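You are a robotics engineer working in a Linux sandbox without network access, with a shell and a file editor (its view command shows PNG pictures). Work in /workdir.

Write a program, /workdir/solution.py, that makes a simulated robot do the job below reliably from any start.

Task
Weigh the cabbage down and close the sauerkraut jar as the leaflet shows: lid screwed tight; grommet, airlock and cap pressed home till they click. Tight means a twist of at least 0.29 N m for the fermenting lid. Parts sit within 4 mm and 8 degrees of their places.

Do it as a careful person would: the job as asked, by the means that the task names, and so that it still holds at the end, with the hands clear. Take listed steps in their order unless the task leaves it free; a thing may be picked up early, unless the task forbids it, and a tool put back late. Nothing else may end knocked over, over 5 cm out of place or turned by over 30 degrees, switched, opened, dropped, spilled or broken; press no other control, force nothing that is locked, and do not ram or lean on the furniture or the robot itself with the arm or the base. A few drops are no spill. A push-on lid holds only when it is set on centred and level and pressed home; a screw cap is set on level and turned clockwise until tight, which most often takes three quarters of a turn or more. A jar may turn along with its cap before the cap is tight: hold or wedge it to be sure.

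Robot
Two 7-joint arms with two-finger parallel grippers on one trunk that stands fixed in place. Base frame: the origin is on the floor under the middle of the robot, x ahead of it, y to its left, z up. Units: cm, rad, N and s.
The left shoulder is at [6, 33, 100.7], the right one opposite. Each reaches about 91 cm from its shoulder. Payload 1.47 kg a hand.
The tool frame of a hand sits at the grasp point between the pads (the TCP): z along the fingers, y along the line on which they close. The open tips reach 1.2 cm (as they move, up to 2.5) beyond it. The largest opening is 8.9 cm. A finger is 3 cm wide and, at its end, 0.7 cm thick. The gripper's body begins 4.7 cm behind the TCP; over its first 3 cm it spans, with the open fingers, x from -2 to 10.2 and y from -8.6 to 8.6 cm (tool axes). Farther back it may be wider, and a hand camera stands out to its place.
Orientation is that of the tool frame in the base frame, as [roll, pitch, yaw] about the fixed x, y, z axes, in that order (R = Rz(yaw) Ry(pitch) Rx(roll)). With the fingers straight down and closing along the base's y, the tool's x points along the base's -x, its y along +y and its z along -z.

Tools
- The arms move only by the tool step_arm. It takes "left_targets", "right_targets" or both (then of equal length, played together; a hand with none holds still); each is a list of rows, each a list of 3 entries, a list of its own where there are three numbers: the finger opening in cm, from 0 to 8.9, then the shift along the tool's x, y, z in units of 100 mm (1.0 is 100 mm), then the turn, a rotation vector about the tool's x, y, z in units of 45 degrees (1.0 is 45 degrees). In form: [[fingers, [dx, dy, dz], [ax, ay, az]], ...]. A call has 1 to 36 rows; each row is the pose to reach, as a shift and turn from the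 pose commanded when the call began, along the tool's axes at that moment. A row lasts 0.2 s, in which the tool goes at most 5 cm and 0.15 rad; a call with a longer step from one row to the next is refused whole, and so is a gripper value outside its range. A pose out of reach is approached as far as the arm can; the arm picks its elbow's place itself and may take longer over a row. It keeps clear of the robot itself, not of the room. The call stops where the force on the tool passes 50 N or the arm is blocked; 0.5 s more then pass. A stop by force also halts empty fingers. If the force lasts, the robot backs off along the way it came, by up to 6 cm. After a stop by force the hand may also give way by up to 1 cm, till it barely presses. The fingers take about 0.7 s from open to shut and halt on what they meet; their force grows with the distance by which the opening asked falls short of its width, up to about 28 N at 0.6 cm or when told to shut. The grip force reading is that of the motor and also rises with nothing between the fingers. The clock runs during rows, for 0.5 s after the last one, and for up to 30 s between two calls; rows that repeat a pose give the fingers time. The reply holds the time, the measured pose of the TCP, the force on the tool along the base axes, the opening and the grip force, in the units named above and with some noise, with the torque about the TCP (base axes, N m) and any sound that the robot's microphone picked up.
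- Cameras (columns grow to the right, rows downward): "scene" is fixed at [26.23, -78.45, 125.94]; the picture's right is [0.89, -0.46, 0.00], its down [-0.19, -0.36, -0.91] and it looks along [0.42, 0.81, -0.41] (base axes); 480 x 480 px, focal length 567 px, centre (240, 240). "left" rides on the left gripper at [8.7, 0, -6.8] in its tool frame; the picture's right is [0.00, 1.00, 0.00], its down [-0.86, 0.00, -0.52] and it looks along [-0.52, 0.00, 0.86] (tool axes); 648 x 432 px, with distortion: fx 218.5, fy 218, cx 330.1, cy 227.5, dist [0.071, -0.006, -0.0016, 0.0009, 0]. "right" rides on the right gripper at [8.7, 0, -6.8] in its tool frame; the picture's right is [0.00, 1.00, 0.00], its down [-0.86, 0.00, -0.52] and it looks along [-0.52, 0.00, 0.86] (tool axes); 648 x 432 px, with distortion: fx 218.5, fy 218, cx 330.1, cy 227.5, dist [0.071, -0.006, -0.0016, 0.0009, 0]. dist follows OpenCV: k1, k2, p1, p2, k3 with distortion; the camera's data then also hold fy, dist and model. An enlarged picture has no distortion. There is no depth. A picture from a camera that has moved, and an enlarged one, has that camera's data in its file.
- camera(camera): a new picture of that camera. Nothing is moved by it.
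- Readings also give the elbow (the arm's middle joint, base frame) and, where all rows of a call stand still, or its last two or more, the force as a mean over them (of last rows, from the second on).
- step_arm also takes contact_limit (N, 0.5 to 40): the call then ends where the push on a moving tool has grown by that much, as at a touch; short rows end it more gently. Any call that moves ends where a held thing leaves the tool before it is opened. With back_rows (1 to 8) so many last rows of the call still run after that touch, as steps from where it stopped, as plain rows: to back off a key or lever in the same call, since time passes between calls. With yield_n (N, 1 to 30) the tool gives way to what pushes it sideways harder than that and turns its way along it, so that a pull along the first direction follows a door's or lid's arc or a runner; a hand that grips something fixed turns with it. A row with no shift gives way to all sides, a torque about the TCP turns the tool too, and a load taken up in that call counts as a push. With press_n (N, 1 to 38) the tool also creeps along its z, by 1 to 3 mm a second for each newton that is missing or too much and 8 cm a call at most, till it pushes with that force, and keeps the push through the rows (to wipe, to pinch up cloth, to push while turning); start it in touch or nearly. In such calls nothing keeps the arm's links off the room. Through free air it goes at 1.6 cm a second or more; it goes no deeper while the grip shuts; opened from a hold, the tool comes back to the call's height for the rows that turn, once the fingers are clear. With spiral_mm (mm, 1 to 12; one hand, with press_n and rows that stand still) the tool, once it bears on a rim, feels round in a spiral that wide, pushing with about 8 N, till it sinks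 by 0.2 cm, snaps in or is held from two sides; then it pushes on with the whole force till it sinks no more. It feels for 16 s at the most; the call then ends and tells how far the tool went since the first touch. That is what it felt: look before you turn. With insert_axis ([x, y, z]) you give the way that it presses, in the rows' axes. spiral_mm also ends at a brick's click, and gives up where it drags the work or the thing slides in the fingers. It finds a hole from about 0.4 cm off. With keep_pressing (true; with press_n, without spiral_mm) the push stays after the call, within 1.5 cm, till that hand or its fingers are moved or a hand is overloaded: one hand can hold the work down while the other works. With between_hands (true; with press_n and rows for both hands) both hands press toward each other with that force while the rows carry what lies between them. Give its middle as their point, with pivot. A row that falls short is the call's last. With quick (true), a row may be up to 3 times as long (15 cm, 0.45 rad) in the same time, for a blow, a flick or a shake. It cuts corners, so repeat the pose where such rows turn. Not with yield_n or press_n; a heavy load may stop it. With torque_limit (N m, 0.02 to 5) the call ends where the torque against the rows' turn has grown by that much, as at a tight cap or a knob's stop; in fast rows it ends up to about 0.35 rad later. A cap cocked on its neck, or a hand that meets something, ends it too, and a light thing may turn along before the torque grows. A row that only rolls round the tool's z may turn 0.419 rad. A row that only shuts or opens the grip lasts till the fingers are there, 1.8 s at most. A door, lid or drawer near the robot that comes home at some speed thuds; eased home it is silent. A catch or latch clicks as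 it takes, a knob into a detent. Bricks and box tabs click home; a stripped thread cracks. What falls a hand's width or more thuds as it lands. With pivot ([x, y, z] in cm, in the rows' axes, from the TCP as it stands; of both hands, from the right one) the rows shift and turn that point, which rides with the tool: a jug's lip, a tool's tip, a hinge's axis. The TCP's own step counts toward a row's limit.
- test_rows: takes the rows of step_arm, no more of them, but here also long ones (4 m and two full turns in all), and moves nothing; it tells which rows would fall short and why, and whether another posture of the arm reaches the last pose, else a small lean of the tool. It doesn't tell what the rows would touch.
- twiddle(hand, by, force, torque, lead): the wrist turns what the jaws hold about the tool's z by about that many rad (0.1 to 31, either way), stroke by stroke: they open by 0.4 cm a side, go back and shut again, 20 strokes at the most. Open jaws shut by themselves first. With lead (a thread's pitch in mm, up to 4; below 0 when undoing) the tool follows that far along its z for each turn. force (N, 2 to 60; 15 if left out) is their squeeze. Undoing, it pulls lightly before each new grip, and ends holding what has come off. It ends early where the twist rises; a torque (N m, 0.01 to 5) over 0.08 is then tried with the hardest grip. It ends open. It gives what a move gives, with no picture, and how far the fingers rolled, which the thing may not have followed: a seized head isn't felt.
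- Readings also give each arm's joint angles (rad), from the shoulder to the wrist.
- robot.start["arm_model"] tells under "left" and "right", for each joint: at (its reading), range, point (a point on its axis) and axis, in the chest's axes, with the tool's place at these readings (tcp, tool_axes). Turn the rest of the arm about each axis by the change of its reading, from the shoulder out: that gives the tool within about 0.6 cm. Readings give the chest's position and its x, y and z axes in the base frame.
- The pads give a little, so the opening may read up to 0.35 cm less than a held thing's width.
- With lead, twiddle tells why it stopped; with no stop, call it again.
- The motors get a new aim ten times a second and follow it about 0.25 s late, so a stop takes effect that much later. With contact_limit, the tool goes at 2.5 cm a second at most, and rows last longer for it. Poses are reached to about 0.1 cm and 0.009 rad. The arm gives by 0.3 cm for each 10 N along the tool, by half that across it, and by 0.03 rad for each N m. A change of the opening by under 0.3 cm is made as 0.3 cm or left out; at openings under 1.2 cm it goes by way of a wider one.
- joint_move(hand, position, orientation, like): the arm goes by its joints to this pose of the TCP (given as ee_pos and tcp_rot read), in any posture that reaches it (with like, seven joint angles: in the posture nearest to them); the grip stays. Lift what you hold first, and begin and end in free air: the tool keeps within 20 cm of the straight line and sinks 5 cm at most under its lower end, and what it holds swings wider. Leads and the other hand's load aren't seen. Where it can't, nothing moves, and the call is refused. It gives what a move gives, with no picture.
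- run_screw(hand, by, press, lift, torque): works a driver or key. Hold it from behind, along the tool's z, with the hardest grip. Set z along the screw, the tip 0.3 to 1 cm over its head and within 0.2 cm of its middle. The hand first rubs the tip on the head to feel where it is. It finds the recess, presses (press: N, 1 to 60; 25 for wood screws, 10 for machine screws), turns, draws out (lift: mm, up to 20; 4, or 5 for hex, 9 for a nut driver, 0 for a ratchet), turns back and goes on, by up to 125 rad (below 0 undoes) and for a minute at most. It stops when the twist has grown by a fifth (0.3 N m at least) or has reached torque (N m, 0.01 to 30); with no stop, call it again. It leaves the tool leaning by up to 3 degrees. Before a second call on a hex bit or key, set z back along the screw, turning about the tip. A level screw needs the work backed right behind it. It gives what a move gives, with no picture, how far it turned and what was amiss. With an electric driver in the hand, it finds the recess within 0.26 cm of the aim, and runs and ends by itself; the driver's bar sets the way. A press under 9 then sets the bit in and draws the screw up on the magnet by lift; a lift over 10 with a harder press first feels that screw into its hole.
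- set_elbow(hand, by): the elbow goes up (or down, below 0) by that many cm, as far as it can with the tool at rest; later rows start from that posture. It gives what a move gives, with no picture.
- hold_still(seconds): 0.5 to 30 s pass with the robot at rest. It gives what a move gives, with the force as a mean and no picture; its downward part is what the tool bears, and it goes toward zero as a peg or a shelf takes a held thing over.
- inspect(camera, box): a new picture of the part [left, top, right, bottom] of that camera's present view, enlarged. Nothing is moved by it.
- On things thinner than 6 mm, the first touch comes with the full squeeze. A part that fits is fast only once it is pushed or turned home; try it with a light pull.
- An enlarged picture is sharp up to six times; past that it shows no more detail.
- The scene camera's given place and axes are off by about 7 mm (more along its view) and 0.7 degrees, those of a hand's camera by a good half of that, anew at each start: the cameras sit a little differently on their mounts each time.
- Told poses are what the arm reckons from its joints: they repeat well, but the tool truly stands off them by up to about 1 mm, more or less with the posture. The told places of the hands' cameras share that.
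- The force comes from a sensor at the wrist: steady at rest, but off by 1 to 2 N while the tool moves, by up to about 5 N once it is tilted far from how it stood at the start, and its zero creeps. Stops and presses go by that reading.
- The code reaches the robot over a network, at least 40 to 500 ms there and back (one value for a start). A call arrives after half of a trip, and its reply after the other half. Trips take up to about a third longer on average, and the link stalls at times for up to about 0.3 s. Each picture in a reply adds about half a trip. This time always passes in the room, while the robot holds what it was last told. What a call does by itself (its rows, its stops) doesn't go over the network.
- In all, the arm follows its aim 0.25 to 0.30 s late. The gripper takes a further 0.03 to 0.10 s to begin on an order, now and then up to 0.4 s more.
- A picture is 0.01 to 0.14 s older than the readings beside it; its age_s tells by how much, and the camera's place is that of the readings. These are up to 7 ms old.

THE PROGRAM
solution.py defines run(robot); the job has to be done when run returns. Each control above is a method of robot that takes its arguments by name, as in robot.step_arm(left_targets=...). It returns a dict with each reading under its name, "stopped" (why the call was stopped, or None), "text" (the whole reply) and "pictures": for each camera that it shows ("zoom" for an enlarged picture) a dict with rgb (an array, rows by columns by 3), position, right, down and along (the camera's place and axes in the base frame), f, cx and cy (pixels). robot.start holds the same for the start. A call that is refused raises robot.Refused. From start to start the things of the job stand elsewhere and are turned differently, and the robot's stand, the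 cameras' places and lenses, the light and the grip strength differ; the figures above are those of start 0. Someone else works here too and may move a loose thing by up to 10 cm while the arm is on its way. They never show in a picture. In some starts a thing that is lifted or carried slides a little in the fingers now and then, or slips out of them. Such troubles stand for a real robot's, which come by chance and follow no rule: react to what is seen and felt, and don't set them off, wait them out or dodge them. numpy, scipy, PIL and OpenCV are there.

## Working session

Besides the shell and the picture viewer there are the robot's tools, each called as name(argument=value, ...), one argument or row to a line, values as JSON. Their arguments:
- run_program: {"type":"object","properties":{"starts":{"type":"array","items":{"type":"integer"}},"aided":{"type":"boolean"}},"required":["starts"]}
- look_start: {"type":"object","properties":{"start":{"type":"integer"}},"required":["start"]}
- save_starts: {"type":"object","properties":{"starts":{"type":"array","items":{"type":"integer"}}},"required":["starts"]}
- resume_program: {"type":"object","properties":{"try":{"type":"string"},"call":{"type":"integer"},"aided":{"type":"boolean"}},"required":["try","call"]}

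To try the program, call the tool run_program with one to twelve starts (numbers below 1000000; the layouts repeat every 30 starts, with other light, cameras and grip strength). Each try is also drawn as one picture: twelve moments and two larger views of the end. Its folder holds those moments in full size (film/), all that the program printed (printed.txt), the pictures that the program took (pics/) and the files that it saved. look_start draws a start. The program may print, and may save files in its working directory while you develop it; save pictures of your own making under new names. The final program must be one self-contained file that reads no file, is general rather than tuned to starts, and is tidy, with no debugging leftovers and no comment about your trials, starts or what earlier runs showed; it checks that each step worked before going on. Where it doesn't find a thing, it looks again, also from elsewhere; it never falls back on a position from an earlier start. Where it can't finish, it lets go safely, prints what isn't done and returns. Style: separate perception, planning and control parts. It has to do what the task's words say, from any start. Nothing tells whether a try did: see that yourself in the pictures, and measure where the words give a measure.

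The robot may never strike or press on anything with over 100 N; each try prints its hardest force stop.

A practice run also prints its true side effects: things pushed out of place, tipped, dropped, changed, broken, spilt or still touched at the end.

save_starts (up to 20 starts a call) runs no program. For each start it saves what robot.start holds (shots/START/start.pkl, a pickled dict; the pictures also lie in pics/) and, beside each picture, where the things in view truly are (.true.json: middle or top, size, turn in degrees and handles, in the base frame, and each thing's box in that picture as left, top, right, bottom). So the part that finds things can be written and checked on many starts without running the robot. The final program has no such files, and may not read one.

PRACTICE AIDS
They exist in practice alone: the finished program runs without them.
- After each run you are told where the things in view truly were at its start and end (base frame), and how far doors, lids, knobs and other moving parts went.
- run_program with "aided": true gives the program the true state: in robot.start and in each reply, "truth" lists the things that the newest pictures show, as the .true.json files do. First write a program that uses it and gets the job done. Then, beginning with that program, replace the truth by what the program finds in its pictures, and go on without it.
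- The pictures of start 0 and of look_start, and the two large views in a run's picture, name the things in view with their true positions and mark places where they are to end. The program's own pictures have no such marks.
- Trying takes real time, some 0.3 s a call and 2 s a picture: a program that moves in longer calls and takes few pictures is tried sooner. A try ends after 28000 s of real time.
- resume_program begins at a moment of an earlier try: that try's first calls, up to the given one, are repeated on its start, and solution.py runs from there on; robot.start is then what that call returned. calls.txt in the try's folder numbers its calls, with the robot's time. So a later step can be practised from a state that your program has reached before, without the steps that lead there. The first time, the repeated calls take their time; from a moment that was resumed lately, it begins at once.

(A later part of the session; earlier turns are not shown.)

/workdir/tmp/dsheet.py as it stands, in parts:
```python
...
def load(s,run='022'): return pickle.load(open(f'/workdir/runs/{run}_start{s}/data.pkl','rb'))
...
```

```bash
cd /workdir; cat src/f_job.py tmp/dev.py tmp/mk.sh
```

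```text
# ======================================================================================
# The job
# ======================================================================================

# Places over the table, from the right shoulder, where the camera goes to look for things.
LOOKOUTS = np.array([(56, 22, 14), (66, 8, 10), (60, 40, 10), (48, 2, 10), (70, 24, 8)], float)
ENOUGH_OUTLINE = 0.55
TIGHT_TWIST, AIMED_TWIST = 0.35, 0.46
TRIES = 8


class Job:
    def __init__(self, robot):
        self.link = Link(robot)
        self.right, self.left = Arm(self.link, "right"), Arm(self.link, "left")
        self.eyes = {arm: Eye(self.link, arm) for arm in (self.right, self.left)}
        self.items = [Item(thing) for thing in (DISC, WEIGHT, WEIGHT, RING, LID, GROMMET, CUP, BELL, CAP)]
        self.disc, _, _, self.ring, self.lid, self.grommet, self.cup, self.bell, self.cap = self.items
        self.jar = Item(JAR, fitted=True)
        self.board = None
        self.racks = {}

    # ---- What is where ----

    @property
    def floor(self):
        return self.board[0, 2]

    def tubes(self, without=None):
        tubes = [(*place[:2], *RACK_LUMP[2:4], self.floor + RACK_LUMP[4]) for place in self.racks.values()]
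        for item in self.items + [self.jar]:
            if item.pose and item is not without:
                tubes += tubes_of(item.thing, item.pose)
        return np.array(tubes, float)

    def survey(self, lookout):
        arm, eye = self.right, self.eyes[self.right]
        tool = eye.tool_for(arm.reach.shoulder + lookout, 0, 0.0)
        if self.board is None:
            arm.move(tool, rest=1)
        else:
            self.travel(arm, tool, WIDE_OPEN)
        return eye.wide()

    def notice(self, view):
        """Bring the loose parts' poses up to date from a wide view. Gives those that were seen."""
        view.balance(self.board)
        loose = [item for item in self.items if not item.fitted]
        seen = []
        for item in loose:
            if item.pose and view.sees(item.pose.carry(item.thing.spots)).mean() > 0.6:
                pose, support = locate(view, item.thing, item.pose, 0.8, loose_z=0.15)
                if support > ENOUGH_OUTLINE:
                    item.pose = pose
                    seen.append(item)
        middle = self.board.mean(0)
        for item in loose:
            hidden = item.pose and view.sees(item.pose.carry(item.thing.spots)).mean() <= 0.6
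            if item in seen or hidden:
                continue
            taken = [other.pose.place for other in self.items + [self.jar] if other.pose and other is not item]
            for height in sorted({0.0, IN_RACK.get(item.thing, 0.0)}, reverse=True):
                pose = discover(view, item.thing, grid(middle + UP * height, (26, 38, 0), 0.35), taken)
                if pose:
                    item.pose = pose
                    seen.append(item)
                    if height:
                        self.racks.setdefault(item, pose.place)
                    break
        return seen

    def get_bearings(self):
        """Clear the left arm away, calibrate the right camera, and find the board, the jar and the parts."""
        arm, eye = self.right, self.eyes[self.right]
        self.left.park()
        arm.take_posture(eye.tool_for(arm.reach.shoulder + LOOKOUTS[0], 0, 0.0))
        for lookout in LOOKOUTS:
            view = self.survey(lookout)
            if self.board is None:
                self.find_board(view)
            if self.board is None:
                continue
            self.notice(view)
            if not self.jar.pose:
                matches = search(view, CABBAGE, grid(self.board.mean(0), (30, 40, 0), 0.5), [np.eye(3)], 0.9)
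                self.jar.pose = matches[0][1] if matches and matches[0][0] > 0.3 else None
            if all(item.pose for item in self.items + [self.jar]):
                break
        if not self.jar.pose:
            raise Stuck("the jar or its lid is nowhere to be seen")
        self.calibrate(arm, self.lid)
        self.board[:, 2] = self.lid.pose.place[2]
        for item in self.items + [self.jar]:
            if item.pose:
                item.pose.place[2] = self.floor + (IN_RACK[item.thing] if item in self.racks else 0.0)
        self.measure_jar()
        self.read_label()

    def find_board(self, view):
        """The lid's known size tells how far below the camera the board lies."""
        places = grid(view.camera.place + [8, 0, -40], (28, 36, 15), (0.8, 0.8, 1.5))
        pale = view.sample(view.tint_map(GREEN), view.project(places[:, None] + LID.spots)).min(1)
        for score, guess in search(view, LID, places[pale > np.quantile(pale, 0.97)], [np.eye(3)], 0.8):
            pose, support = refine(view, LID, guess, loose_z=3, reach=1.0)
            if score * support > 0.5:
                self.lid.pose = pose
                self.board = board_area(view, pose.place)

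    def calibrate(self, arm, item):
        """Find how the camera sits on its mount by looking at one part from several sides."""
        eye = self.eyes[arm]
        looks = [(0, 31, 24, 0, 0), (55, 31, 20, 0, 0), (0, 55, 23, 0, 0), (-55, 31, 20, 0, 0),
                 (0, 6, 22, 0, 0), (0, 31, 18, 3, 7), (0, 31, 20, -2, -8)]
        for _ in range(3):
            eye.error, sightings = Pose(np.zeros(3)), []
            for heading, lean, distance, ahead, aside in looks:
                heading = arm.reach.outward(item.pose.place) + heading * DEG
                target = item.pose.place + UP * 1.5 + turn(UP * heading) @ [ahead, aside, 0]
                tools = [eye.tool_for(target, distance + more, heading, lean * DEG) for more in (0, 5, 10)]
                tools = [tool for tool in tools if merit(arm.reach, tool, WIDE_OPEN, self.tubes(), 3.0) > -np.inf]
                if tools:
                    self.travel(arm, tools[0], WIDE_OPEN, rest=3)
                    view = eye.close_up((item.pose.place + UP, item.thing.radius + 2.5))
                    pose, support = locate(view, item.thing, item.pose, 2.0, loose_z=2.0)
                    pose, support = refine(view, item.thing, pose, loose_z=2.0)
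                    if support > 0.6:
                        item.pose = pose
                        sightings.append((view.camera, pose.place))
            if len(sightings) >= 4:
                eye.error, place, miss = solve_mount(sightings)
                item.pose = Pose(place, item.pose.axes)
                if miss < 0.2:
                    eye.calibrated = True
                    return
            self.find(item)
        raise Stuck("the hand camera could not be calibrated")

    def hover_over(self, arm, target, distance, heading=None):
        """Take the camera over the target, or as near to that as the arm gets."""
        eye, outward = self.eyes[arm], arm.reach.outward(target)
        tubes = self.tubes()
        for lean in (LEAN, 40 * DEG, 50 * DEG, 60 * DEG):
            for more in (0, 3, 6, 10, 15):
                for angle in (outward if heading is None else heading, outward):
                    tool = eye.tool_for(target, distance + more, angle, lean)
                    if merit(arm.reach, tool, WIDE_OPEN, tubes, 2.0) > -np.inf:
                        return self.travel(arm, tool, WIDE_OPEN, rest=2)
        raise Setback("there is no place to look from")

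    def look_at_jar(self):
        """A close view straight down on the jar and what has been put on it."""
        top = max(item.pose.place[2] + item.thing.height for item in self.items + [self.jar]
                  if item.pose and apart(item.pose.place, self.jar.pose.place) < 4)
        middle = np.array([*self.jar.pose.place[:2], top])
        self.hover_over(self.right, middle, 15.5)
        return self.eyes[self.right].close_up((middle, 4.0), (self.jar.pose.place + UP * JAR.height, 6.2))

    def measure_jar(self):
        for _ in range(4):
            before = self.jar.pose
            pose, support = locate(self.look_at_jar(), JAR, before, 2.5)
            if support > 0.3:
                self.jar.pose = pose
            if support > 0.7 and apart(pose.place, before.place) < 0.4:
                return
        raise Stuck("the jar's mouth could not be made out")

    def read_label(self):
        """The weights lie to either side of the line through the label."""
        arm, eye, foot = self.right, self.eyes[self.right], self.jar.pose.place
        outward = arm.reach.outward(foot)
        for side in (0, -1, 1):
            spot = foot - 22 * direction(outward + side * 55 * DEG) + 32 * UP
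            tool = eye.tool_for(spot, 0, outward, LEAN)
            if merit(arm.reach, tool, WIDE_OPEN, self.tubes(), 2.0) > -np.inf:
                self.travel(arm, tool, WIDE_OPEN, rest=1)
                angle = label_bearing(eye.close_up((foot + 4 * UP, 9.0)), foot)
                if angle is not None:
                    self.jar.pose = upright(foot, angle)
                    return
        self.jar.pose = upright(foot, outward)

    def find(self, item):
        """Look closely at a loose part, after searching for it if it is not where it was."""
        arm = self.right
        for lookout in [None, *LOOKOUTS]:
            if lookout is not None and item not in self.notice(self.survey(lookout)):
                continue
            for _ in range(3):
                if not item.pose:
                    break
                before = item.pose
                self.hover_over(arm, before.place + UP * item.thing.height, 16)
                if item not in self.notice(self.eyes[arm].wide()):
                    break
                if apart(before.place, item.pose.place) < 2.5:
                    return
        raise Stuck(f"the {item.thing.name} is nowhere to be seen")

    # ---- Handling ----

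    def travel(self, arm, goal, opening=None, rest=0):
        """Go to a pose in free air, over whatever is in the way."""
        points = hand_points(round(max(arm.width, opening or 0), 1))
        if arm.load:
            points = np.concatenate([points, arm.held.carry(arc(arm.load.thing.radius, 12)[0])])
        route = plan_route(arm.aim, goal, points, self.tubes(without=arm.load), self.floor)
        if opening is not None and opening != arm.order:
            if route[0].place[2] > arm.aim.place[2] + 0.1 and room(arm.aim, opening, self.tubes()) < 1.0:
                arm.move(route[0])
            arm.order = opening
        arm.move(*route, step=4.0 if arm.load is None else 3.0, rest=rest)
        if np.linalg.norm(arm.pose.place - goal.place) > 1.0:
            raise Setback("the hand did not get where it was sent")

    def pick_up(self, arm, item, transfer):
        thing, grasp = item.thing, transfer.grasp
        grip = thing.grip
        over = thing.height - grip.height + 1.5
        self.travel(arm, grasp.shifted(UP * over), transfer.opening, rest=1)
        arm.steer(np.zeros(3), grasp.place + UP * over, tolerance=0.08)
        if arm.lower(arm.pose.place[2] - grasp.place[2], step=0.4, limit=4.0) > 0.25:
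            raise Setback(f"the fingers met something on their way to the {thing.name}")
        view = self.eyes[arm].close_up((item.pose.carry(UP * thing.height / 2), np.hypot(thing.radius, thing.height / 2) + 1))
        pose, support = locate(view, thing, item.pose, 0.6, loose_z=0.03)
        if support < 0.4 or apart(pose.place, item.pose.place) > 0.3:
            raise Setback(f"the {thing.name} is no longer between the fingers")
        arm.set_fingers(grip.order)
        if not arm.pinches(grip):
            arm.set_fingers(transfer.opening)
            raise Setback(f"the fingers missed the {thing.name}")
        held = arm.pose.inverse() @ pose
        held.place[1] = np.sign(held.place[1]) * grip.aside
        arm.load, arm.held = item, held
        arm.shift(UP * 3.0, step=1.0)

    def tool_to_put(self, arm, goal, heading):
        """The tool's pose that has the held part level at the goal."""
        hold = arm.held.inverse()
        yaw = heading - heading_of(hold) if arm.load.thing.round else goal.yaw
        return upright(goal.place, yaw) @ hold

    def check_hold(self, arm, view):
        """Measure how the part sits in the fingers, in case it has slid."""
        thing, tool = arm.load.thing, arm.pose
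        pose, support = locate(view, thing, tool @ arm.held, 0.6, loose_z=0.15, loose_tilt=0.02)
        if support > 0.45:
            arm.held = tool.inverse() @ pose

    def held_ball(self, arm):
        thing = arm.load.thing
        return (arm.pose @ arm.held).carry(UP * thing.height / 2), np.hypot(thing.radius, thing.height / 2) + 0.8

    def put_aside(self, arm, transfer):
        item = arm.load
        self.travel(arm, self.tool_to_put(arm, transfer.goal, transfer.heading).shifted(2 * UP), rest=1)
        self.check_hold(arm, self.eyes[arm].close_up(self.held_ball(arm)))
        arm.lower(2.6, step=0.25)
        self.release(arm, item.thing.grip.opening)

    def release(self, arm, opening):
        item = arm.load
        item.pose = arm.pose @ arm.held
        arm.let_go(opening)
        arm.shift(UP * (item.thing.height - item.thing.grip.height + 1.0), step=1.0)

    def fetch(self, item, seat):
        """Take the part in a grip with which it can be put at its seat. Gives the heading to put it with."""
        arm, shunned = self.right, []
        for _ in range(TRIES):
            self.find(item)
            tubes = self.tubes(without=item)
            transfer = plan_transfer(arm.reach, item.thing, item.pose, seat, tubes, (LEAN, 42 * DEG), shunned=shunned)
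            relay = None if transfer else plan_relay(arm.reach, arm.reach, item.thing, item.pose, seat, tubes,
                                                     free_spots(self.board, item.thing, tubes))
            if not transfer and not relay:
                raise Stuck(f"the {item.thing.name} cannot be reached")
            try:
                self.pick_up(arm, item, transfer or relay)
                if transfer:
                    return transfer.heading
                self.put_aside(arm, relay)
            except Setback as setback:
                print(f"Trying again: {setback}.")
                shunned.append(heading_of((transfer or relay).grasp))
                self.recover(arm)
        raise Stuck(f"the {item.thing.name} could not be picked up")

    def recover(self, arm):
        """After a setback: draw the hand straight up."""
        if arm.load:
            below = (arm.pose @ arm.held).place
            arm.load.pose = upright([*below[:2], self.floor], arm.load.pose.yaw)
            arm.load = arm.held = None
        arm.shift(UP * 4, step=1.0)

    # ---- Fitting the parts ----

    def seat_of(self, item):
        """The part that this one is lined up with, this one's seat, and the height of the rim that it passes."""
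        thing, jar = item.thing, self.jar
        mouth = jar.pose.place[2] + JAR.height
        if thing is WEIGHT:
            other, = (it for it in self.items if it.thing is WEIGHT and it is not item)
            facing = other.pose.yaw + np.pi if other.fitted else item.pose.yaw
            yaw = min((jar.pose.yaw + side * np.pi / 2 for side in (1, -1)), key=lambda a: abs(wrap(a - facing)))
            place = jar.pose.place + PEG_FROM_AXIS * direction(yaw)
            return jar, upright([*place[:2], self.disc.pose.place[2] + WEIGHT_ON_DISC], yaw), mouth
        if thing in (DISC, RING):
            return jar, upright(jar.pose.place + UP * (DISC_ON_JAR if thing is DISC else RING_ON_JAR)), mouth
        base, height = {LID: (self.ring, LID_ON_JAR - RING_ON_JAR), GROMMET: (self.lid, GROMMET_ON_LID),
                        CUP: (self.grommet, CUP_ON_GROMMET), BELL: (self.cup, BELL_ON_CUP),
                        CAP: (self.cup, CAP_ON_CUP)}[thing]
        return base, upright(base.pose.place + UP * height), base.pose.place[2] + base.thing.height

    def line_up(self, item, heading):
        """See base and held part in one picture, then bring the part just over the rim."""
        arm, eye = self.right, self.eyes[self.right]
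        base, seat, rim = self.seat_of(item)
        tool = self.tool_to_put(arm, seat, heading).shifted(UP * (rim + 1.8 - seat.place[2]))
        camera = (tool @ eye.told @ eye.error).place
        self.travel(arm, tool.shifted((base.pose.place - camera) * [1, 1, 0]), rest=3)
        view = eye.close_up(self.held_ball(arm), (base.pose.place + UP * base.thing.height, base.thing.radius + 0.8))
        self.check_hold(arm, view)
        pose, support = locate(view, base.thing, base.pose, 0.5, loose_z=0.02)
        if support > 0.3:
            base.pose = pose
        _, seat, rim = self.seat_of(item)
        over = upright([*seat.place[:2], rim + 0.35], seat.yaw)
        tool = self.tool_to_put(arm, over, heading)
        arm.move(tool.shifted(UP * 1.2), tool, step=1.0, rest=2)
        arm.steer(arm.held.place, over.place)
        return seat, rim

    def set_in(self, item, heading):
        """Lower the held part to its seat, or as near as the fingers can follow it."""
        arm, thing = self.right, item.thing
        for attempt in range(TRIES):
            seat, rim = self.line_up(item, heading)
            if attempt > 1:
                arm.shift(0.12 * direction(attempt * 2.1), rest=1)
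            tubes, opening = self.tubes(without=item), round(thing.grip.width + 0.1, 1)
            depths = np.arange(0, (arm.pose @ arm.held).place[2] - seat.place[2] + 0.6, 0.05)
            cramped = [d for d in depths if room(arm.pose.shifted(-UP * d), opening, tubes) < -0.02]
            arm.lower(cramped[0] - 0.1 if cramped and thing in (WEIGHT, BELL, RING) else depths[-1])
            if thing in (GROMMET, CUP, CAP) and (arm.pose @ arm.held).place[2] > seat.place[2] + 0.3:
                arm.ease_in(6)
            foot = (arm.pose @ arm.held).place[2]
            if foot < max(seat.place[2] + 0.3, rim - (0.1 if thing is RING else 0.45)):
                return
            print(f"The {thing.name} has caught on the rim; lining it up again.")
            arm.shift(UP * (rim + 1.5 - foot), step=0.7)
        raise Stuck(f"the {thing.name} does not go in")

    def inspect_fit(self, item):
        """Look whether the part sits at its seat."""
        _, seat, _ = self.seat_of(item)
        item.pose = seat
        view = self.look_at_jar()
        pose, support = locate(view, item.thing, seat, 0.8, loose_z=0.4, loose_tilt=0.0)
        if support < 0.45:
            return False
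        item.pose = pose
        return (apart(pose.place, seat.place) < 0.33 and abs(pose.place[2] - seat.place[2]) < 0.45
                and (item.thing.round or abs(wrap(pose.yaw - seat.yaw)) < 6.5 * DEG))

    def fit(self, item):
        arm, thing = self.right, item.thing
        for _ in range(TRIES):
            try:
                if not item.pose:
                    self.find(item)
                self.set_in(item, self.fetch(item, self.seat_of(item)[1]))
                clicked = thing not in (GROMMET, CUP, CAP) or arm.press_home()
                self.release(arm, thing.grip.width + (0.35 if thing is WEIGHT else 0.8))
                if self.inspect_fit(item) and clicked:
                    item.fitted = True
                    return
                print(f"The {thing.name} does not sit right yet.")
            except Setback as setback:
                print(f"Trying again: {setback}.")
                self.recover(arm)
        raise Stuck(f"the {thing.name} could not be fitted")

    def tighten_lid(self):
        """Turn the lid clockwise, stroke by stroke, until it resists with the twist asked for."""
        arm, lid, grip = self.right, self.lid, LID.grip
        axis = lid.pose.place.copy()
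        lowest = self.jar.pose.place[2] + TIGHT_LID_ON_JAR
        lean = next(lean for lean in (LEAN, 42 * DEG, 52 * DEG) if arm.reach.spare(
            grip_pose(grip, axis, arm.reach.outward(axis), lean, 1)) > 2.0)
        headings = [h for h in arm.reach.outward(axis) + np.arange(-50, 51, 5) * DEG
                    if arm.reach.spare(grip_pose(grip, axis, h, lean, 1)) > 1.3]
        first, last = headings[-1], headings[0]

        def hand_at(heading):
            return grip_pose(grip, axis, heading, lean, 1)

        def arc_to(heading, sink):
            begin = heading_of(arm.aim)
            shares = np.linspace(0, 1, int(abs(heading - begin) / 0.06) + 2)[1:]
            return [hand_at(begin + s * (heading - begin)).shifted(-UP * sink * s) for s in shares]

        self.travel(arm, hand_at(first).shifted(3 * UP), grip.opening)
        arm.move(hand_at(first), step=0.5, contact_limit=5)
        turned, twist = 0.0, 0.0
        for _ in range(24):
            arm.move(arm.aim, rest=2)
            idle = arm.twist
            arm.set_fingers(grip.order)
            if not arm.pinches(grip):
                arm.set_fingers(grip.opening)
                raise Setback("the fingers missed the lid's knob")
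            sink = min(axis[2] - lowest, THREAD_PITCH * (first - last) / (2 * np.pi)) if turned > 0.5 else 0.0
            stopped = arm.move(*arc_to(last, max(0.0, sink)), rest=1, torque_limit=0.3)
            twist = arm.twist - idle
            while (stopped or twist > 0.15) and twist < AIMED_TWIST and heading_of(arm.aim) > last - 4 * DEG:
                arm.move(arm.aim.turned(-UP * (1.0 if twist > 0.12 else 3.0) * DEG, axis), rest=2)
                twist = arm.twist - idle
            stroke = first - heading_of(arm.pose)
            turned += stroke
            axis[2] -= max(0.0, sink) * stroke / (first - last)
            arm.set_fingers(grip.opening)
            if twist >= TIGHT_TWIST:
                break
            arm.move(*arc_to(first, 0.0), swing=0.13)
        arm.shift(UP * 3, step=1.0)
        lid.pose = upright([*axis[:2], lowest])
        pose, support = locate(self.look_at_jar(), LID, lid.pose, 0.6, loose_z=0.4)
        if support > ENOUGH_OUTLINE:
            lid.pose = pose
        if twist < TIGHT_TWIST or lid.pose.place[2] > lowest + 0.3:
            raise Stuck("the lid is not tight")

    def do(self):
        self.get_bearings()
        self.fit(self.disc)
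        for weight in sorted(self.items[1:3], key=lambda item: -apart(item.pose.place, self.right.reach.shoulder)
                             if item.pose else 0):
            self.fit(weight)
        self.fit(self.ring)
        self.fit(self.lid)
        self.tighten_lid()
        for item in (self.grommet, self.cup, self.bell, self.cap):
            self.fit(item)

    def finish(self):
        arm = self.right
        if arm.load:
            arm.lower(30, step=0.4)
            self.release(arm, arm.load.thing.grip.opening)
        if self.board is not None:
            self.survey(LOOKOUTS[0])


def run(robot):
    job = Job(robot)
    try:
        job.do()
        print("The jar is closed.")
    except (Stuck, Setback, robot.Refused) as trouble:
        missing = ", ".join(item.thing.name for item in job.items if not item.fitted)
        print(f"Not finished: {trouble}. Not fitted: {missing or 'nothing'}.")
    job.finish()

# ---------------- dev wrapper (not in the final program) ----------------
import sys as _sys, time as _time, pickle as _pickle
np.set_printoptions(precision=2,suppress=True,linewidth=170)
_T={'truth':None,'n':0,'t':0,'views':[]}
_NAMES={'jar':'sauerkraut jar','lid':'fermenting lid','grommet':'rubber grommet','cabbage':'sauerkraut jar'}
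_call=Link.call
def _c(self,name,**kw):
    r=_call(self,name,**kw); _T['n']+=1; _T['t']=r.get('time_s',_T['t'])
    if r.get('pictures'): _T['truth']=r.get('truth'); _T['pic']=_T['n']; _T['last']=list(r['pictures'].values())[0]
    ex=[l.split('; the comm')[0].replace('the force on the tool changed by as much as was asked','CONTACT') for l in r['text'].split('\n') if name in('step_arm','joint_move') and not l.startswith(('left_','right_','chest','time_s','right joints allow','left joints allow','stops so far'))]
    if ex: print(f'      [{_T["n"]}]',ex,'z',r['right_ee_pos'][2])
    return r
Link.call=_c
def _true(thing,pose):
    c=[t for t in _T['truth'] or [] if t['name']==_NAMES.get(thing.name,thing.name)]
    if not c: return ''
    mid=pose.carry([.25 if thing is WEIGHT else 0,0,thing.height/2]); t=min(c,key=lambda t:np.linalg.norm(t['centre']-mid))
    return f"err {mid-t['centre']} Ttilt {t.get('tilt')}"+(f" Tyaw {t['yaw']}" if thing is WEIGHT else '')
_locate=locate
def locate(view,thing,guess,*a,**k):
    p,s=_locate(view,thing,guess,*a,**k); who=_sys._getframe(1).f_code.co_name
    if who=='<listcomp>': who=_sys._getframe(2).f_code.co_name
    if who not in('notice',) or _T.get('target') is thing:
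        print(f'   [{_T["n"]}] {who[:11]:11s} {thing.name[-7:]:7s} {p.place} s {s:.2f} d {p.place-guess.place} tilt {p.tilt/DEG:.1f}'+(f' yaw {p.yaw/DEG:.1f}' if not thing.round else ''),_true(thing,p))
    return p,s
_view=Eye._view
def _v(self,pic):
    v=_view(self,pic)
    _T['views'].append(dict(n=_T['n'],meta={k:x for k,x in pic.items() if k!='rgb'},cam=(v.camera.place,v.camera.axes),tool=(self.arm.pose.place,self.arm.pose.axes),width=self.arm.width,truth=_T['truth'],who=_sys._getframe(2).f_code.co_name,held=None if not self.arm.load else (self.arm.load.thing.name,self.arm.held.place,self.arm.held.axes)))
    return v
Eye._view=_v
def _wrap(cls,name,fmt):
    f=getattr(cls,name)
    def g(self,*a,**k):
        if name in('fit','find'): _T['target']=a[0].thing
        if name=='fit': print(f'== fit {a[0].thing.name} t {_T["t"]} call {_T["n"]}')
        r=f(self,*a,**k)
        if fmt: print(f'   [{_T["n"]}] {name}',fmt(self,a,r))
        return r
    setattr(cls,name,g)
_wrap(Job,'fit',None); _wrap(Job,'find',None)
_wrap(Job,'calibrate',lambda s,a,r:(s.eyes[a[0]].error.place,turn_of(s.eyes[a[0]].error.axes)/DEG,a[1].pose.place))
_wrap(Job,'read_label',lambda s,a,r:(s.jar.pose.place,s.jar.pose.yaw/DEG,len(s.board)))
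_wrap(Job,'pick_up',lambda s,a,r:f'h {heading_of(a[2].grasp)/DEG:.0f}->{a[2].heading/DEG:.0f} lean {180-a[2].grasp.tilt/DEG:.0f} goal {a[2].goal.place} merit {a[2].merit:.1f} w {a[0].width} f {a[0]._reading("gripper_force")}')
_wrap(Arm,'lower',lambda s,a,r:f'left {r:.2f} foot {(s.pose@s.held).place if s.held else None}' if s.held or r>.1 else '')
_wrap(Arm,'ease_in',lambda s,a,r:f'foot {(s.pose@s.held).place if s.held else None}')
_wrap(Arm,'press_home',lambda s,a,r:f'{r} foot {(s.pose@s.held).place if s.held else s.pose.place}')
_solve=solve_mount
def solve_mount(S):
    r=_solve(S); print('   mount miss %.3f'%r[2],len(S)); return r
_play=Arm.play
def _p(self,poses,**o):
    r=_play(self,poses,**o); f=_sys._getframe(1)
    while f.f_code.co_name not in('press_home','tighten_lid','run') and f.f_back: f=f.f_back
    if f.f_code.co_name=='press_home': print('        push',self.force,'z',self.pose.place[2],'lag %.2f'%(self.pose.place[2]-min(p.place[2] for p in poses)))
    if f.f_code.co_name=='tighten_lid' and self.order==LID.grip.order and len(poses)>3 or f.f_code.co_name=='tighten_lid' and self.twist>.1: print(f'        h {heading_of(self.pose)/DEG:.0f} z {self.pose.place[2]} Tz {self.twist} F {self._reading("wrist_force")} w {self.width}')
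    return r
Arm.play=_p
_run=run
def run(robot):
    t=_time.process_time()
    try: _run(robot)
    finally:
        _pickle.dump(_T['views'],open('views.pkl','wb')); print('cpu %.0f s'%(_time.process_time()-t))
#!/bin/bash
cd /workdir; cat src/[a-f]_*.py > solution.py
[ -n "$1" ] && cat tmp/$1.py >> solution.py
python3 -m py_compile solution.py && wc -l solution.py
```

```bash
cd /workdir; tmp/mk.sh dev
```

```text
1412 solution.py
```

run_program(
  starts=[2],
  aided=true,
)

```text
start 2: the program crashed; ended at 49 s after 20 calls; force stops 0; side effects: none; picture: runs/023_start2/film.png
truly, at the start (base frame, cm): press disc middle [62.5, 3.5, 76.7], turned -90.0 degrees; half weight middle [62.5, 12.4, 76.5], turned -90.0 degrees; half weight middle [73.0, 12.4, 76.5], turned -90.0 degrees; sealing ring middle [62.5, -7.6, 75.4], turned -90.0 degrees; float bell middle [60.0, -29.0, 76.5], turned -90.0 degrees; fermenting lid middle [62.5, -19.8, 76.6], turned -90.0 degrees; rubber grommet middle [74.0, -25.0, 77.4], turned -90.0 degrees; airlock cup middle [74.0, -30.8, 78.9], turned -90.0 degrees; dust cap middle [66.5, -31.2, 75.6], turned -90.0 degrees
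truly, at the end (base frame, cm): press disc middle [62.5, 3.5, 76.7], turned -90.0 degrees; half weight middle [62.5, 12.4, 76.5], turned -90.0 degrees; half weight middle [73.0, 12.4, 76.5], turned -90.0 degrees; sealing ring middle [62.5, -7.6, 75.4], turned -90.0 degrees; float bell middle [60.0, -29.0, 76.5], turned -90.0 degrees; fermenting lid middle [68.2, -16.6, 76.6], turned -92.0 degrees; rubber grommet middle [74.0, -25.0, 77.4], turned -90.0 degrees; airlock cup middle [74.0, -30.8, 78.9], turned -90.0 degrees; dust cap middle [66.5, -31.2, 75.6], turned -90.0 degrees; slate slab middle [73.5, -9.0, 75.7], turned -90.0 degrees; sauerkraut jar middle [81.5, -9.0, 81.3], turned -90.0 degrees
   [6] calibrate   lid     [ 62.29 -19.94  74.85] s 0.85 d [ 0.01 -0.11 -0.22] tilt 0.0 err [-0.21 -0.14 -0.15] Ttilt 0
   [8] calibrate   lid     [ 62.41 -20.2   74.84] s 0.83 d [ 0.13 -0.26 -0.02] tilt 0.0 err [-0.09 -0.4  -0.16] Ttilt 0
   [10] calibrate   lid     [ 62.46 -19.91  74.66] s 0.85 d [ 0.05  0.28 -0.19] tilt 0.0 err [-0.04 -0.11 -0.34] Ttilt 0
   [12] calibrate   lid     [ 62.42 -19.69  74.82] s 0.87 d [-0.04  0.23  0.16] tilt 0.0 err [-0.08  0.11 -0.18] Ttilt 0
      [13] ['right hand out of reach, approached as far as the arm can: row 12 (row 12: joint 6 at its end (1 is at the shoulder); short by 0.3 cm and 0.035 rad)'] z 88.5
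   [14] calibrate   lid     [ 62.16 -19.94  74.97] s 0.86 d [-0.26 -0.26  0.15] tilt 0.0 err [-0.34 -0.14 -0.03] Ttilt 0
   [16] calibrate   lid     [ 62.29 -19.93  74.83] s 0.94 d [ 0.13  0.01 -0.14] tilt 0.0 err [-0.21 -0.13 -0.17] Ttilt 0
   [18] calibrate   lid     [ 64.3  -22.11  75.88] s 0.09 d [ 2.01 -2.17  1.05] tilt 0.0 err [-3.9  -5.51  0.88] Ttilt 0
   mount miss 0.060 6
   [18] calibrate (array([ 0.09, -0.3 , -0.35]), array([ 0.04, -0.03,  0.03]), array([ 62.61, -19.94,  75.16]))
      [19] ['right hand out of reach, approached as far as the arm can: row 13 (row 13: the arm is stretched; short by 1.1 cm and 0.0 rad)'] z 90.34
Not finished: the hand did not get where it was sent. Not fitted: press disc, half weight, half weight, sealing ring, lid, grommet, airlock cup, float bell, dust cap.
cpu 10 s
Traceback (most recent call last):
  File "solution.py", line 1410, in run
    try: _run(robot)
         ~~~~^^^^^^^
  File "solution.py", line 1347, in run
    job.finish()
    ~~~~~~~~~~^^
  File "solution.py", line 1336, in finish
    self.survey(LOOKOUTS[0])
    ~~~~~~~~~~~^^^^^^^^^^^^^
  File "solution.py", line 925, in survey
    self.travel(arm, tool, WIDE_OPEN)
    ~~~~~~~~~~~^^^^^^^^^^^^^^^^^^^^^^
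  File "solution.py", line 1097, in travel
    raise Setback("the hand did not get where it was sent")
<run_path>.Setback: the hand did not get where it was sent
```

View /workdir/runs/023_start2/film.png

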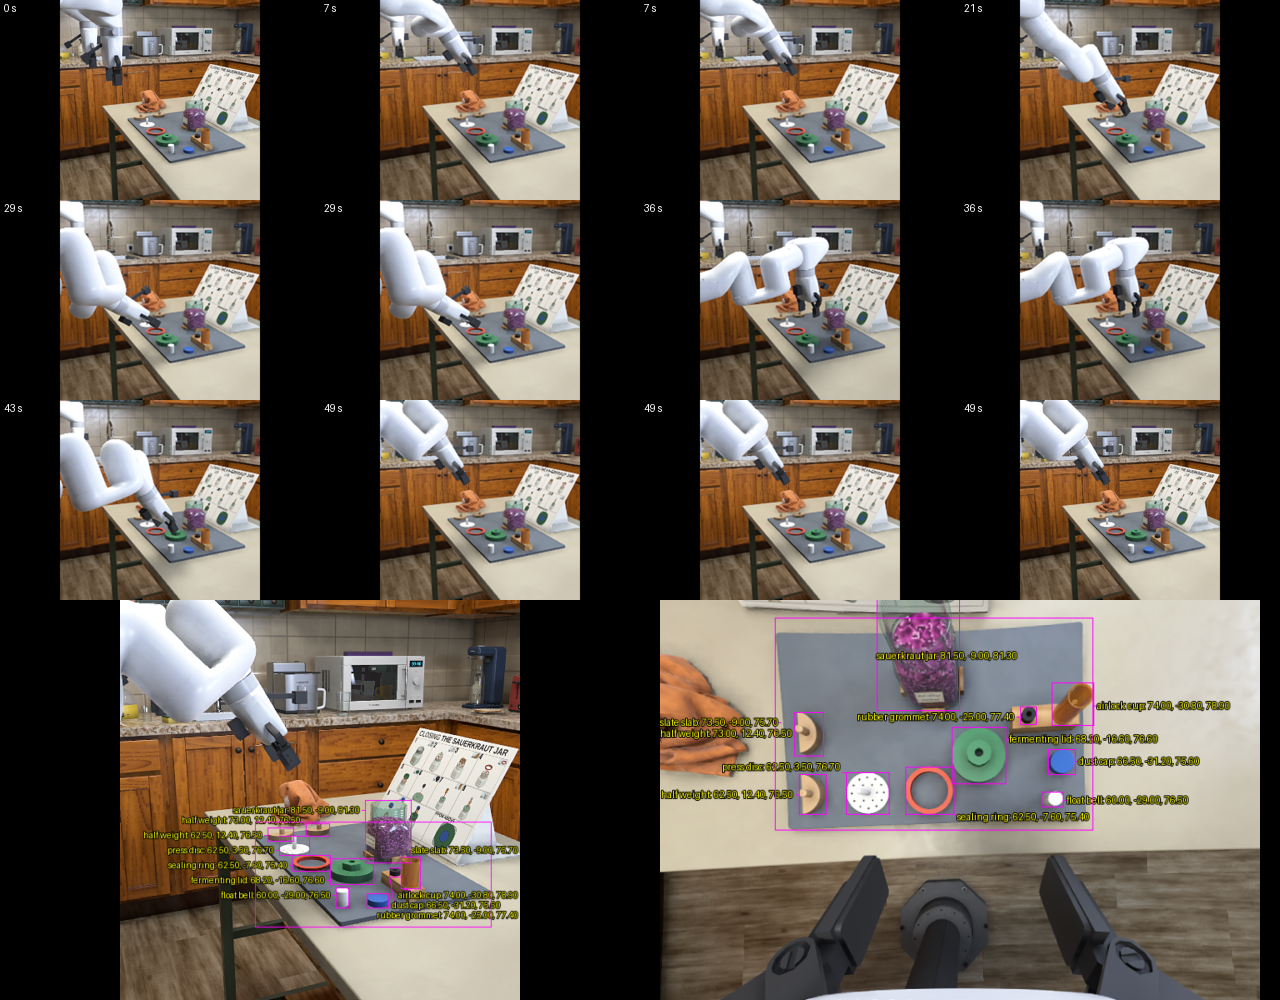

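```bash
cd /workdir; ls runs/023_start2 runs/023_start2/pics; cut -c1-300 runs/023_start2/calls.txt | head -30
```

```text
runs/023_start2:
calls.txt
film
film.png
pics
printed.txt
solution.py
views.pkl

runs/023_start2/pics:
000_left.json
000_left.png
000_right.json
000_right.png
000_scene.json
000_scene.png
005_right.json
005_right.png
008_zoom.json
008_zoom.png
010_zoom.json
010_zoom.png
013_zoom.json
013_zoom.png
015_zoom.json
015_zoom.png
018_zoom.json
018_zoom.png
020_zoom.json
020_zoom.png
023_zoom.json
023_zoom.png
1 2.6 s step_arm
2 7.0 s joint_move
3 8.1 s step_arm
4 8.2 s camera
5 20.7 s step_arm
6 20.9 s inspect
7 24.7 s step_arm
8 24.8 s inspect
9 28.6 s step_arm
10 28.8 s inspect
11 32.6 s step_arm
12 32.7 s inspect
13 35.9 s step_arm
14 36.1 s inspect
15 39.0 s step_arm
16 39.1 s inspect
17 42.5 s step_arm
18 42.7 s inspect
19 46.2 s step_arm
20 49.4 s step_arm
```

```bash
cd /workdir; cat src/[a-f]_*.py > solution.py; cat >> solution.py <<'EOF'
np.set_printoptions(precision=2,suppress=True,linewidth=170)
def run(robot):
    s=robot.start
    print(s.keys())
    print(s['right_ee_pos'],s['right_joint angles'],s['right_elbow'])
    r=robot.set_elbow(hand='right',by=30); print(r['text'])
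    r=robot.set_elbow(hand='right',by=30); print(r['right_ee_pos'],r['right_joint angles'],r['right_elbow'])
EOF
python3 - <<'EOF'
import pickle,numpy as np
np.set_printoptions(precision=3,suppress=True,linewidth=170)
s=pickle.load(open('/workdir/shots/2/start.pkl','rb'))
m=s['arm_model']['right']
for k,v in m.items(): print(k,np.array(v))
V=pickle.load(open('/workdir/runs/023_start2/views.pkl','rb'))
for v in V:
    p,R=v['tool']; c=np.array(v['meta']['position']); print(v['n'],p,(c-p)@R)
EOF
```

```text
at [ 1.362 -0.64  -0.812  2.209 -0.454  1.421 -2.409]
range [[-3.054  3.054]
 [-2.025  2.059]
 [-3.054  3.054]
 [-0.052  3.159]
 [-3.054  3.054]
 [-1.658  3.107]
 [-3.054  3.054]]
point [[  6.   -33.     0.  ]
 [  6.   -33.     0.  ]
 [  2.38 -50.11  23.51]
 [  6.7  -48.07  25.66]
 [ 34.95 -27.28  27.48]
 [ 34.95 -27.28  27.48]
 [ 40.61 -22.2   17.79]]
axis [[ 0.     0.     1.   ]
 [-0.978  0.207  0.   ]
 [-0.124 -0.584  0.802]
 [-0.552  0.712  0.433]
 [ 0.736  0.661 -0.148]
 [-0.668  0.744 -0.   ]
 [ 0.001  0.    -1.   ]]
slides [False False False False False False False]
tcp [ 40.62 -22.19   2.81]
tool_axes [[-1.     0.001 -0.001]
 [ 0.001  1.     0.   ]
 [ 0.001  0.    -1.   ]]
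4 [ 58.07 -11.1  104.38] [ 8.8    0.075 -6.822]
6 [ 58.57 -20.74  90.25] [ 8.77   0.096 -6.85 ]
8 [ 60.87 -23.42  86.03] [ 8.69   0.125 -6.898]
10 [ 54.03 -22.14  86.41] [ 8.788  0.121 -6.803]
12 [ 59.52 -17.48  85.82] [ 8.812  0.006 -6.801]
14 [ 63.51 -19.38  88.5 ] [ 8.76   0.11  -6.899]
16 [ 59.72 -13.24  84.09] [ 8.789  0.105 -6.856]
18 [ 57.93 -28.96  85.91] [ 8.777  0.085 -6.828]
```

resume_program(
  try="023_start2",
  call=19,
  aided=true,
)

```text
start 2: the program ran to its end; ended at 48 s after 2 calls; force stops 0; side effects: none; picture: runs/024_start2/film.png
truly, at the start (base frame, cm): press disc middle [62.5, 3.5, 76.7], turned -90.0 degrees; half weight middle [62.5, 12.4, 76.5], turned -90.0 degrees; half weight middle [73.0, 12.4, 76.5], turned -90.0 degrees; sealing ring middle [62.5, -7.6, 75.4], turned -90.0 degrees; float bell middle [60.0, -29.0, 76.5], turned -90.0 degrees; fermenting lid middle [62.5, -19.8, 76.6], turned -90.0 degrees; rubber grommet middle [74.0, -25.0, 77.4], turned -90.0 degrees; airlock cup middle [74.0, -30.8, 78.9], turned -90.0 degrees; dust cap middle [66.5, -31.2, 75.6], turned -90.0 degrees
truly, at the end (base frame, cm): press disc middle [62.5, 3.5, 76.7], turned -90.0 degrees; half weight middle [62.5, 12.4, 76.5], turned -90.0 degrees; half weight middle [73.0, 12.4, 76.5], turned -90.0 degrees; sealing ring middle [62.5, -7.6, 75.4], turned -90.0 degrees; float bell middle [60.0, -29.0, 76.5], turned -90.0 degrees; fermenting lid middle [68.2, -16.6, 76.6], turned -92.0 degrees; rubber grommet middle [74.0, -25.0, 77.4], turned -90.0 degrees; airlock cup middle [74.0, -30.8, 78.9], turned -90.0 degrees; dust cap middle [66.5, -31.2, 75.6], turned -90.0 degrees; sauerkraut jar middle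 [81.5, -9.0, 81.3], turned -90.0 degrees; slate slab middle [73.5, -9.0, 75.7], turned -90.0 degrees; airlock leaflet middle [104.0, 1.4, 87.3], turned -92.0 degrees
dict_keys(['stopped', 'text', 'time_s', 'left_ee_pos', 'left_tcp_rot', 'left_wrist_force', 'left_wrist_torque', 'left_grip_width', 'left_gripper_force', 'left_joint angles', 'left_elbow', 'right_ee_pos', 'right_tcp_rot', 'right_wrist_force', 'right_wrist_torque', 'right_grip_width', 'right_gripper_force', 'right_joint angles', 'right_elbow', 'right hand out of reach, approached as far as the arm can', "right joints allow a turn about the tool's z of", 'chest position', 'chest axes', 'truth', 'pictures', 'arm_model'])
[73.39, -13.88, 90.33] [0.086, 1.316, 1.457, 0.487, 1.623, -1.211, -2.822] [34.01, -25.39, 107.49]
time_s: 47.2
left_ee_pos: [38.03, 45.99, 106.66]
left_tcp_rot: [3.142, 0.0, 3.142]
left_wrist_force: [0.2, -0.6, -0.5]
left_wrist_torque: [0.09, 0.03, 0.0]
left_grip_width: 8.88
left_gripper_force: 0.0
left_joint angles: [0.771, -0.759, -0.792, 2.155, -0.513, 1.573, -3.005]
left_elbow: [-3.9, 47.91, 124.51]
right_ee_pos: [73.47, -13.92, 90.36]
right_tcp_rot: [-3.14, -0.558, 0.272]
right_wrist_force: [-0.3, -0.1, 0.3]
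right_wrist_torque: [0.0, -0.02, 0.0]
right_grip_width: 8.88
right_gripper_force: 0.0
right_joint angles: [0.084, 1.314, 1.457, 0.489, 1.621, -1.211, -2.82]
right_elbow: [34.01, -25.39, 107.49]
right hand out of reach, approached as far as the arm can: row 1
chest position: [-0.01, -0.0, 100.7]
chest axes: [[1.0, 0.0, 0.0], [0.0, 1.0, 0.0], [0.0, 0.0, 1.0]]
[73.47, -13.92, 90.35] [0.084, 1.314, 1.457, 0.489, 1.621, -1.211, -2.82] [34.01, -25.39, 107.49]
```

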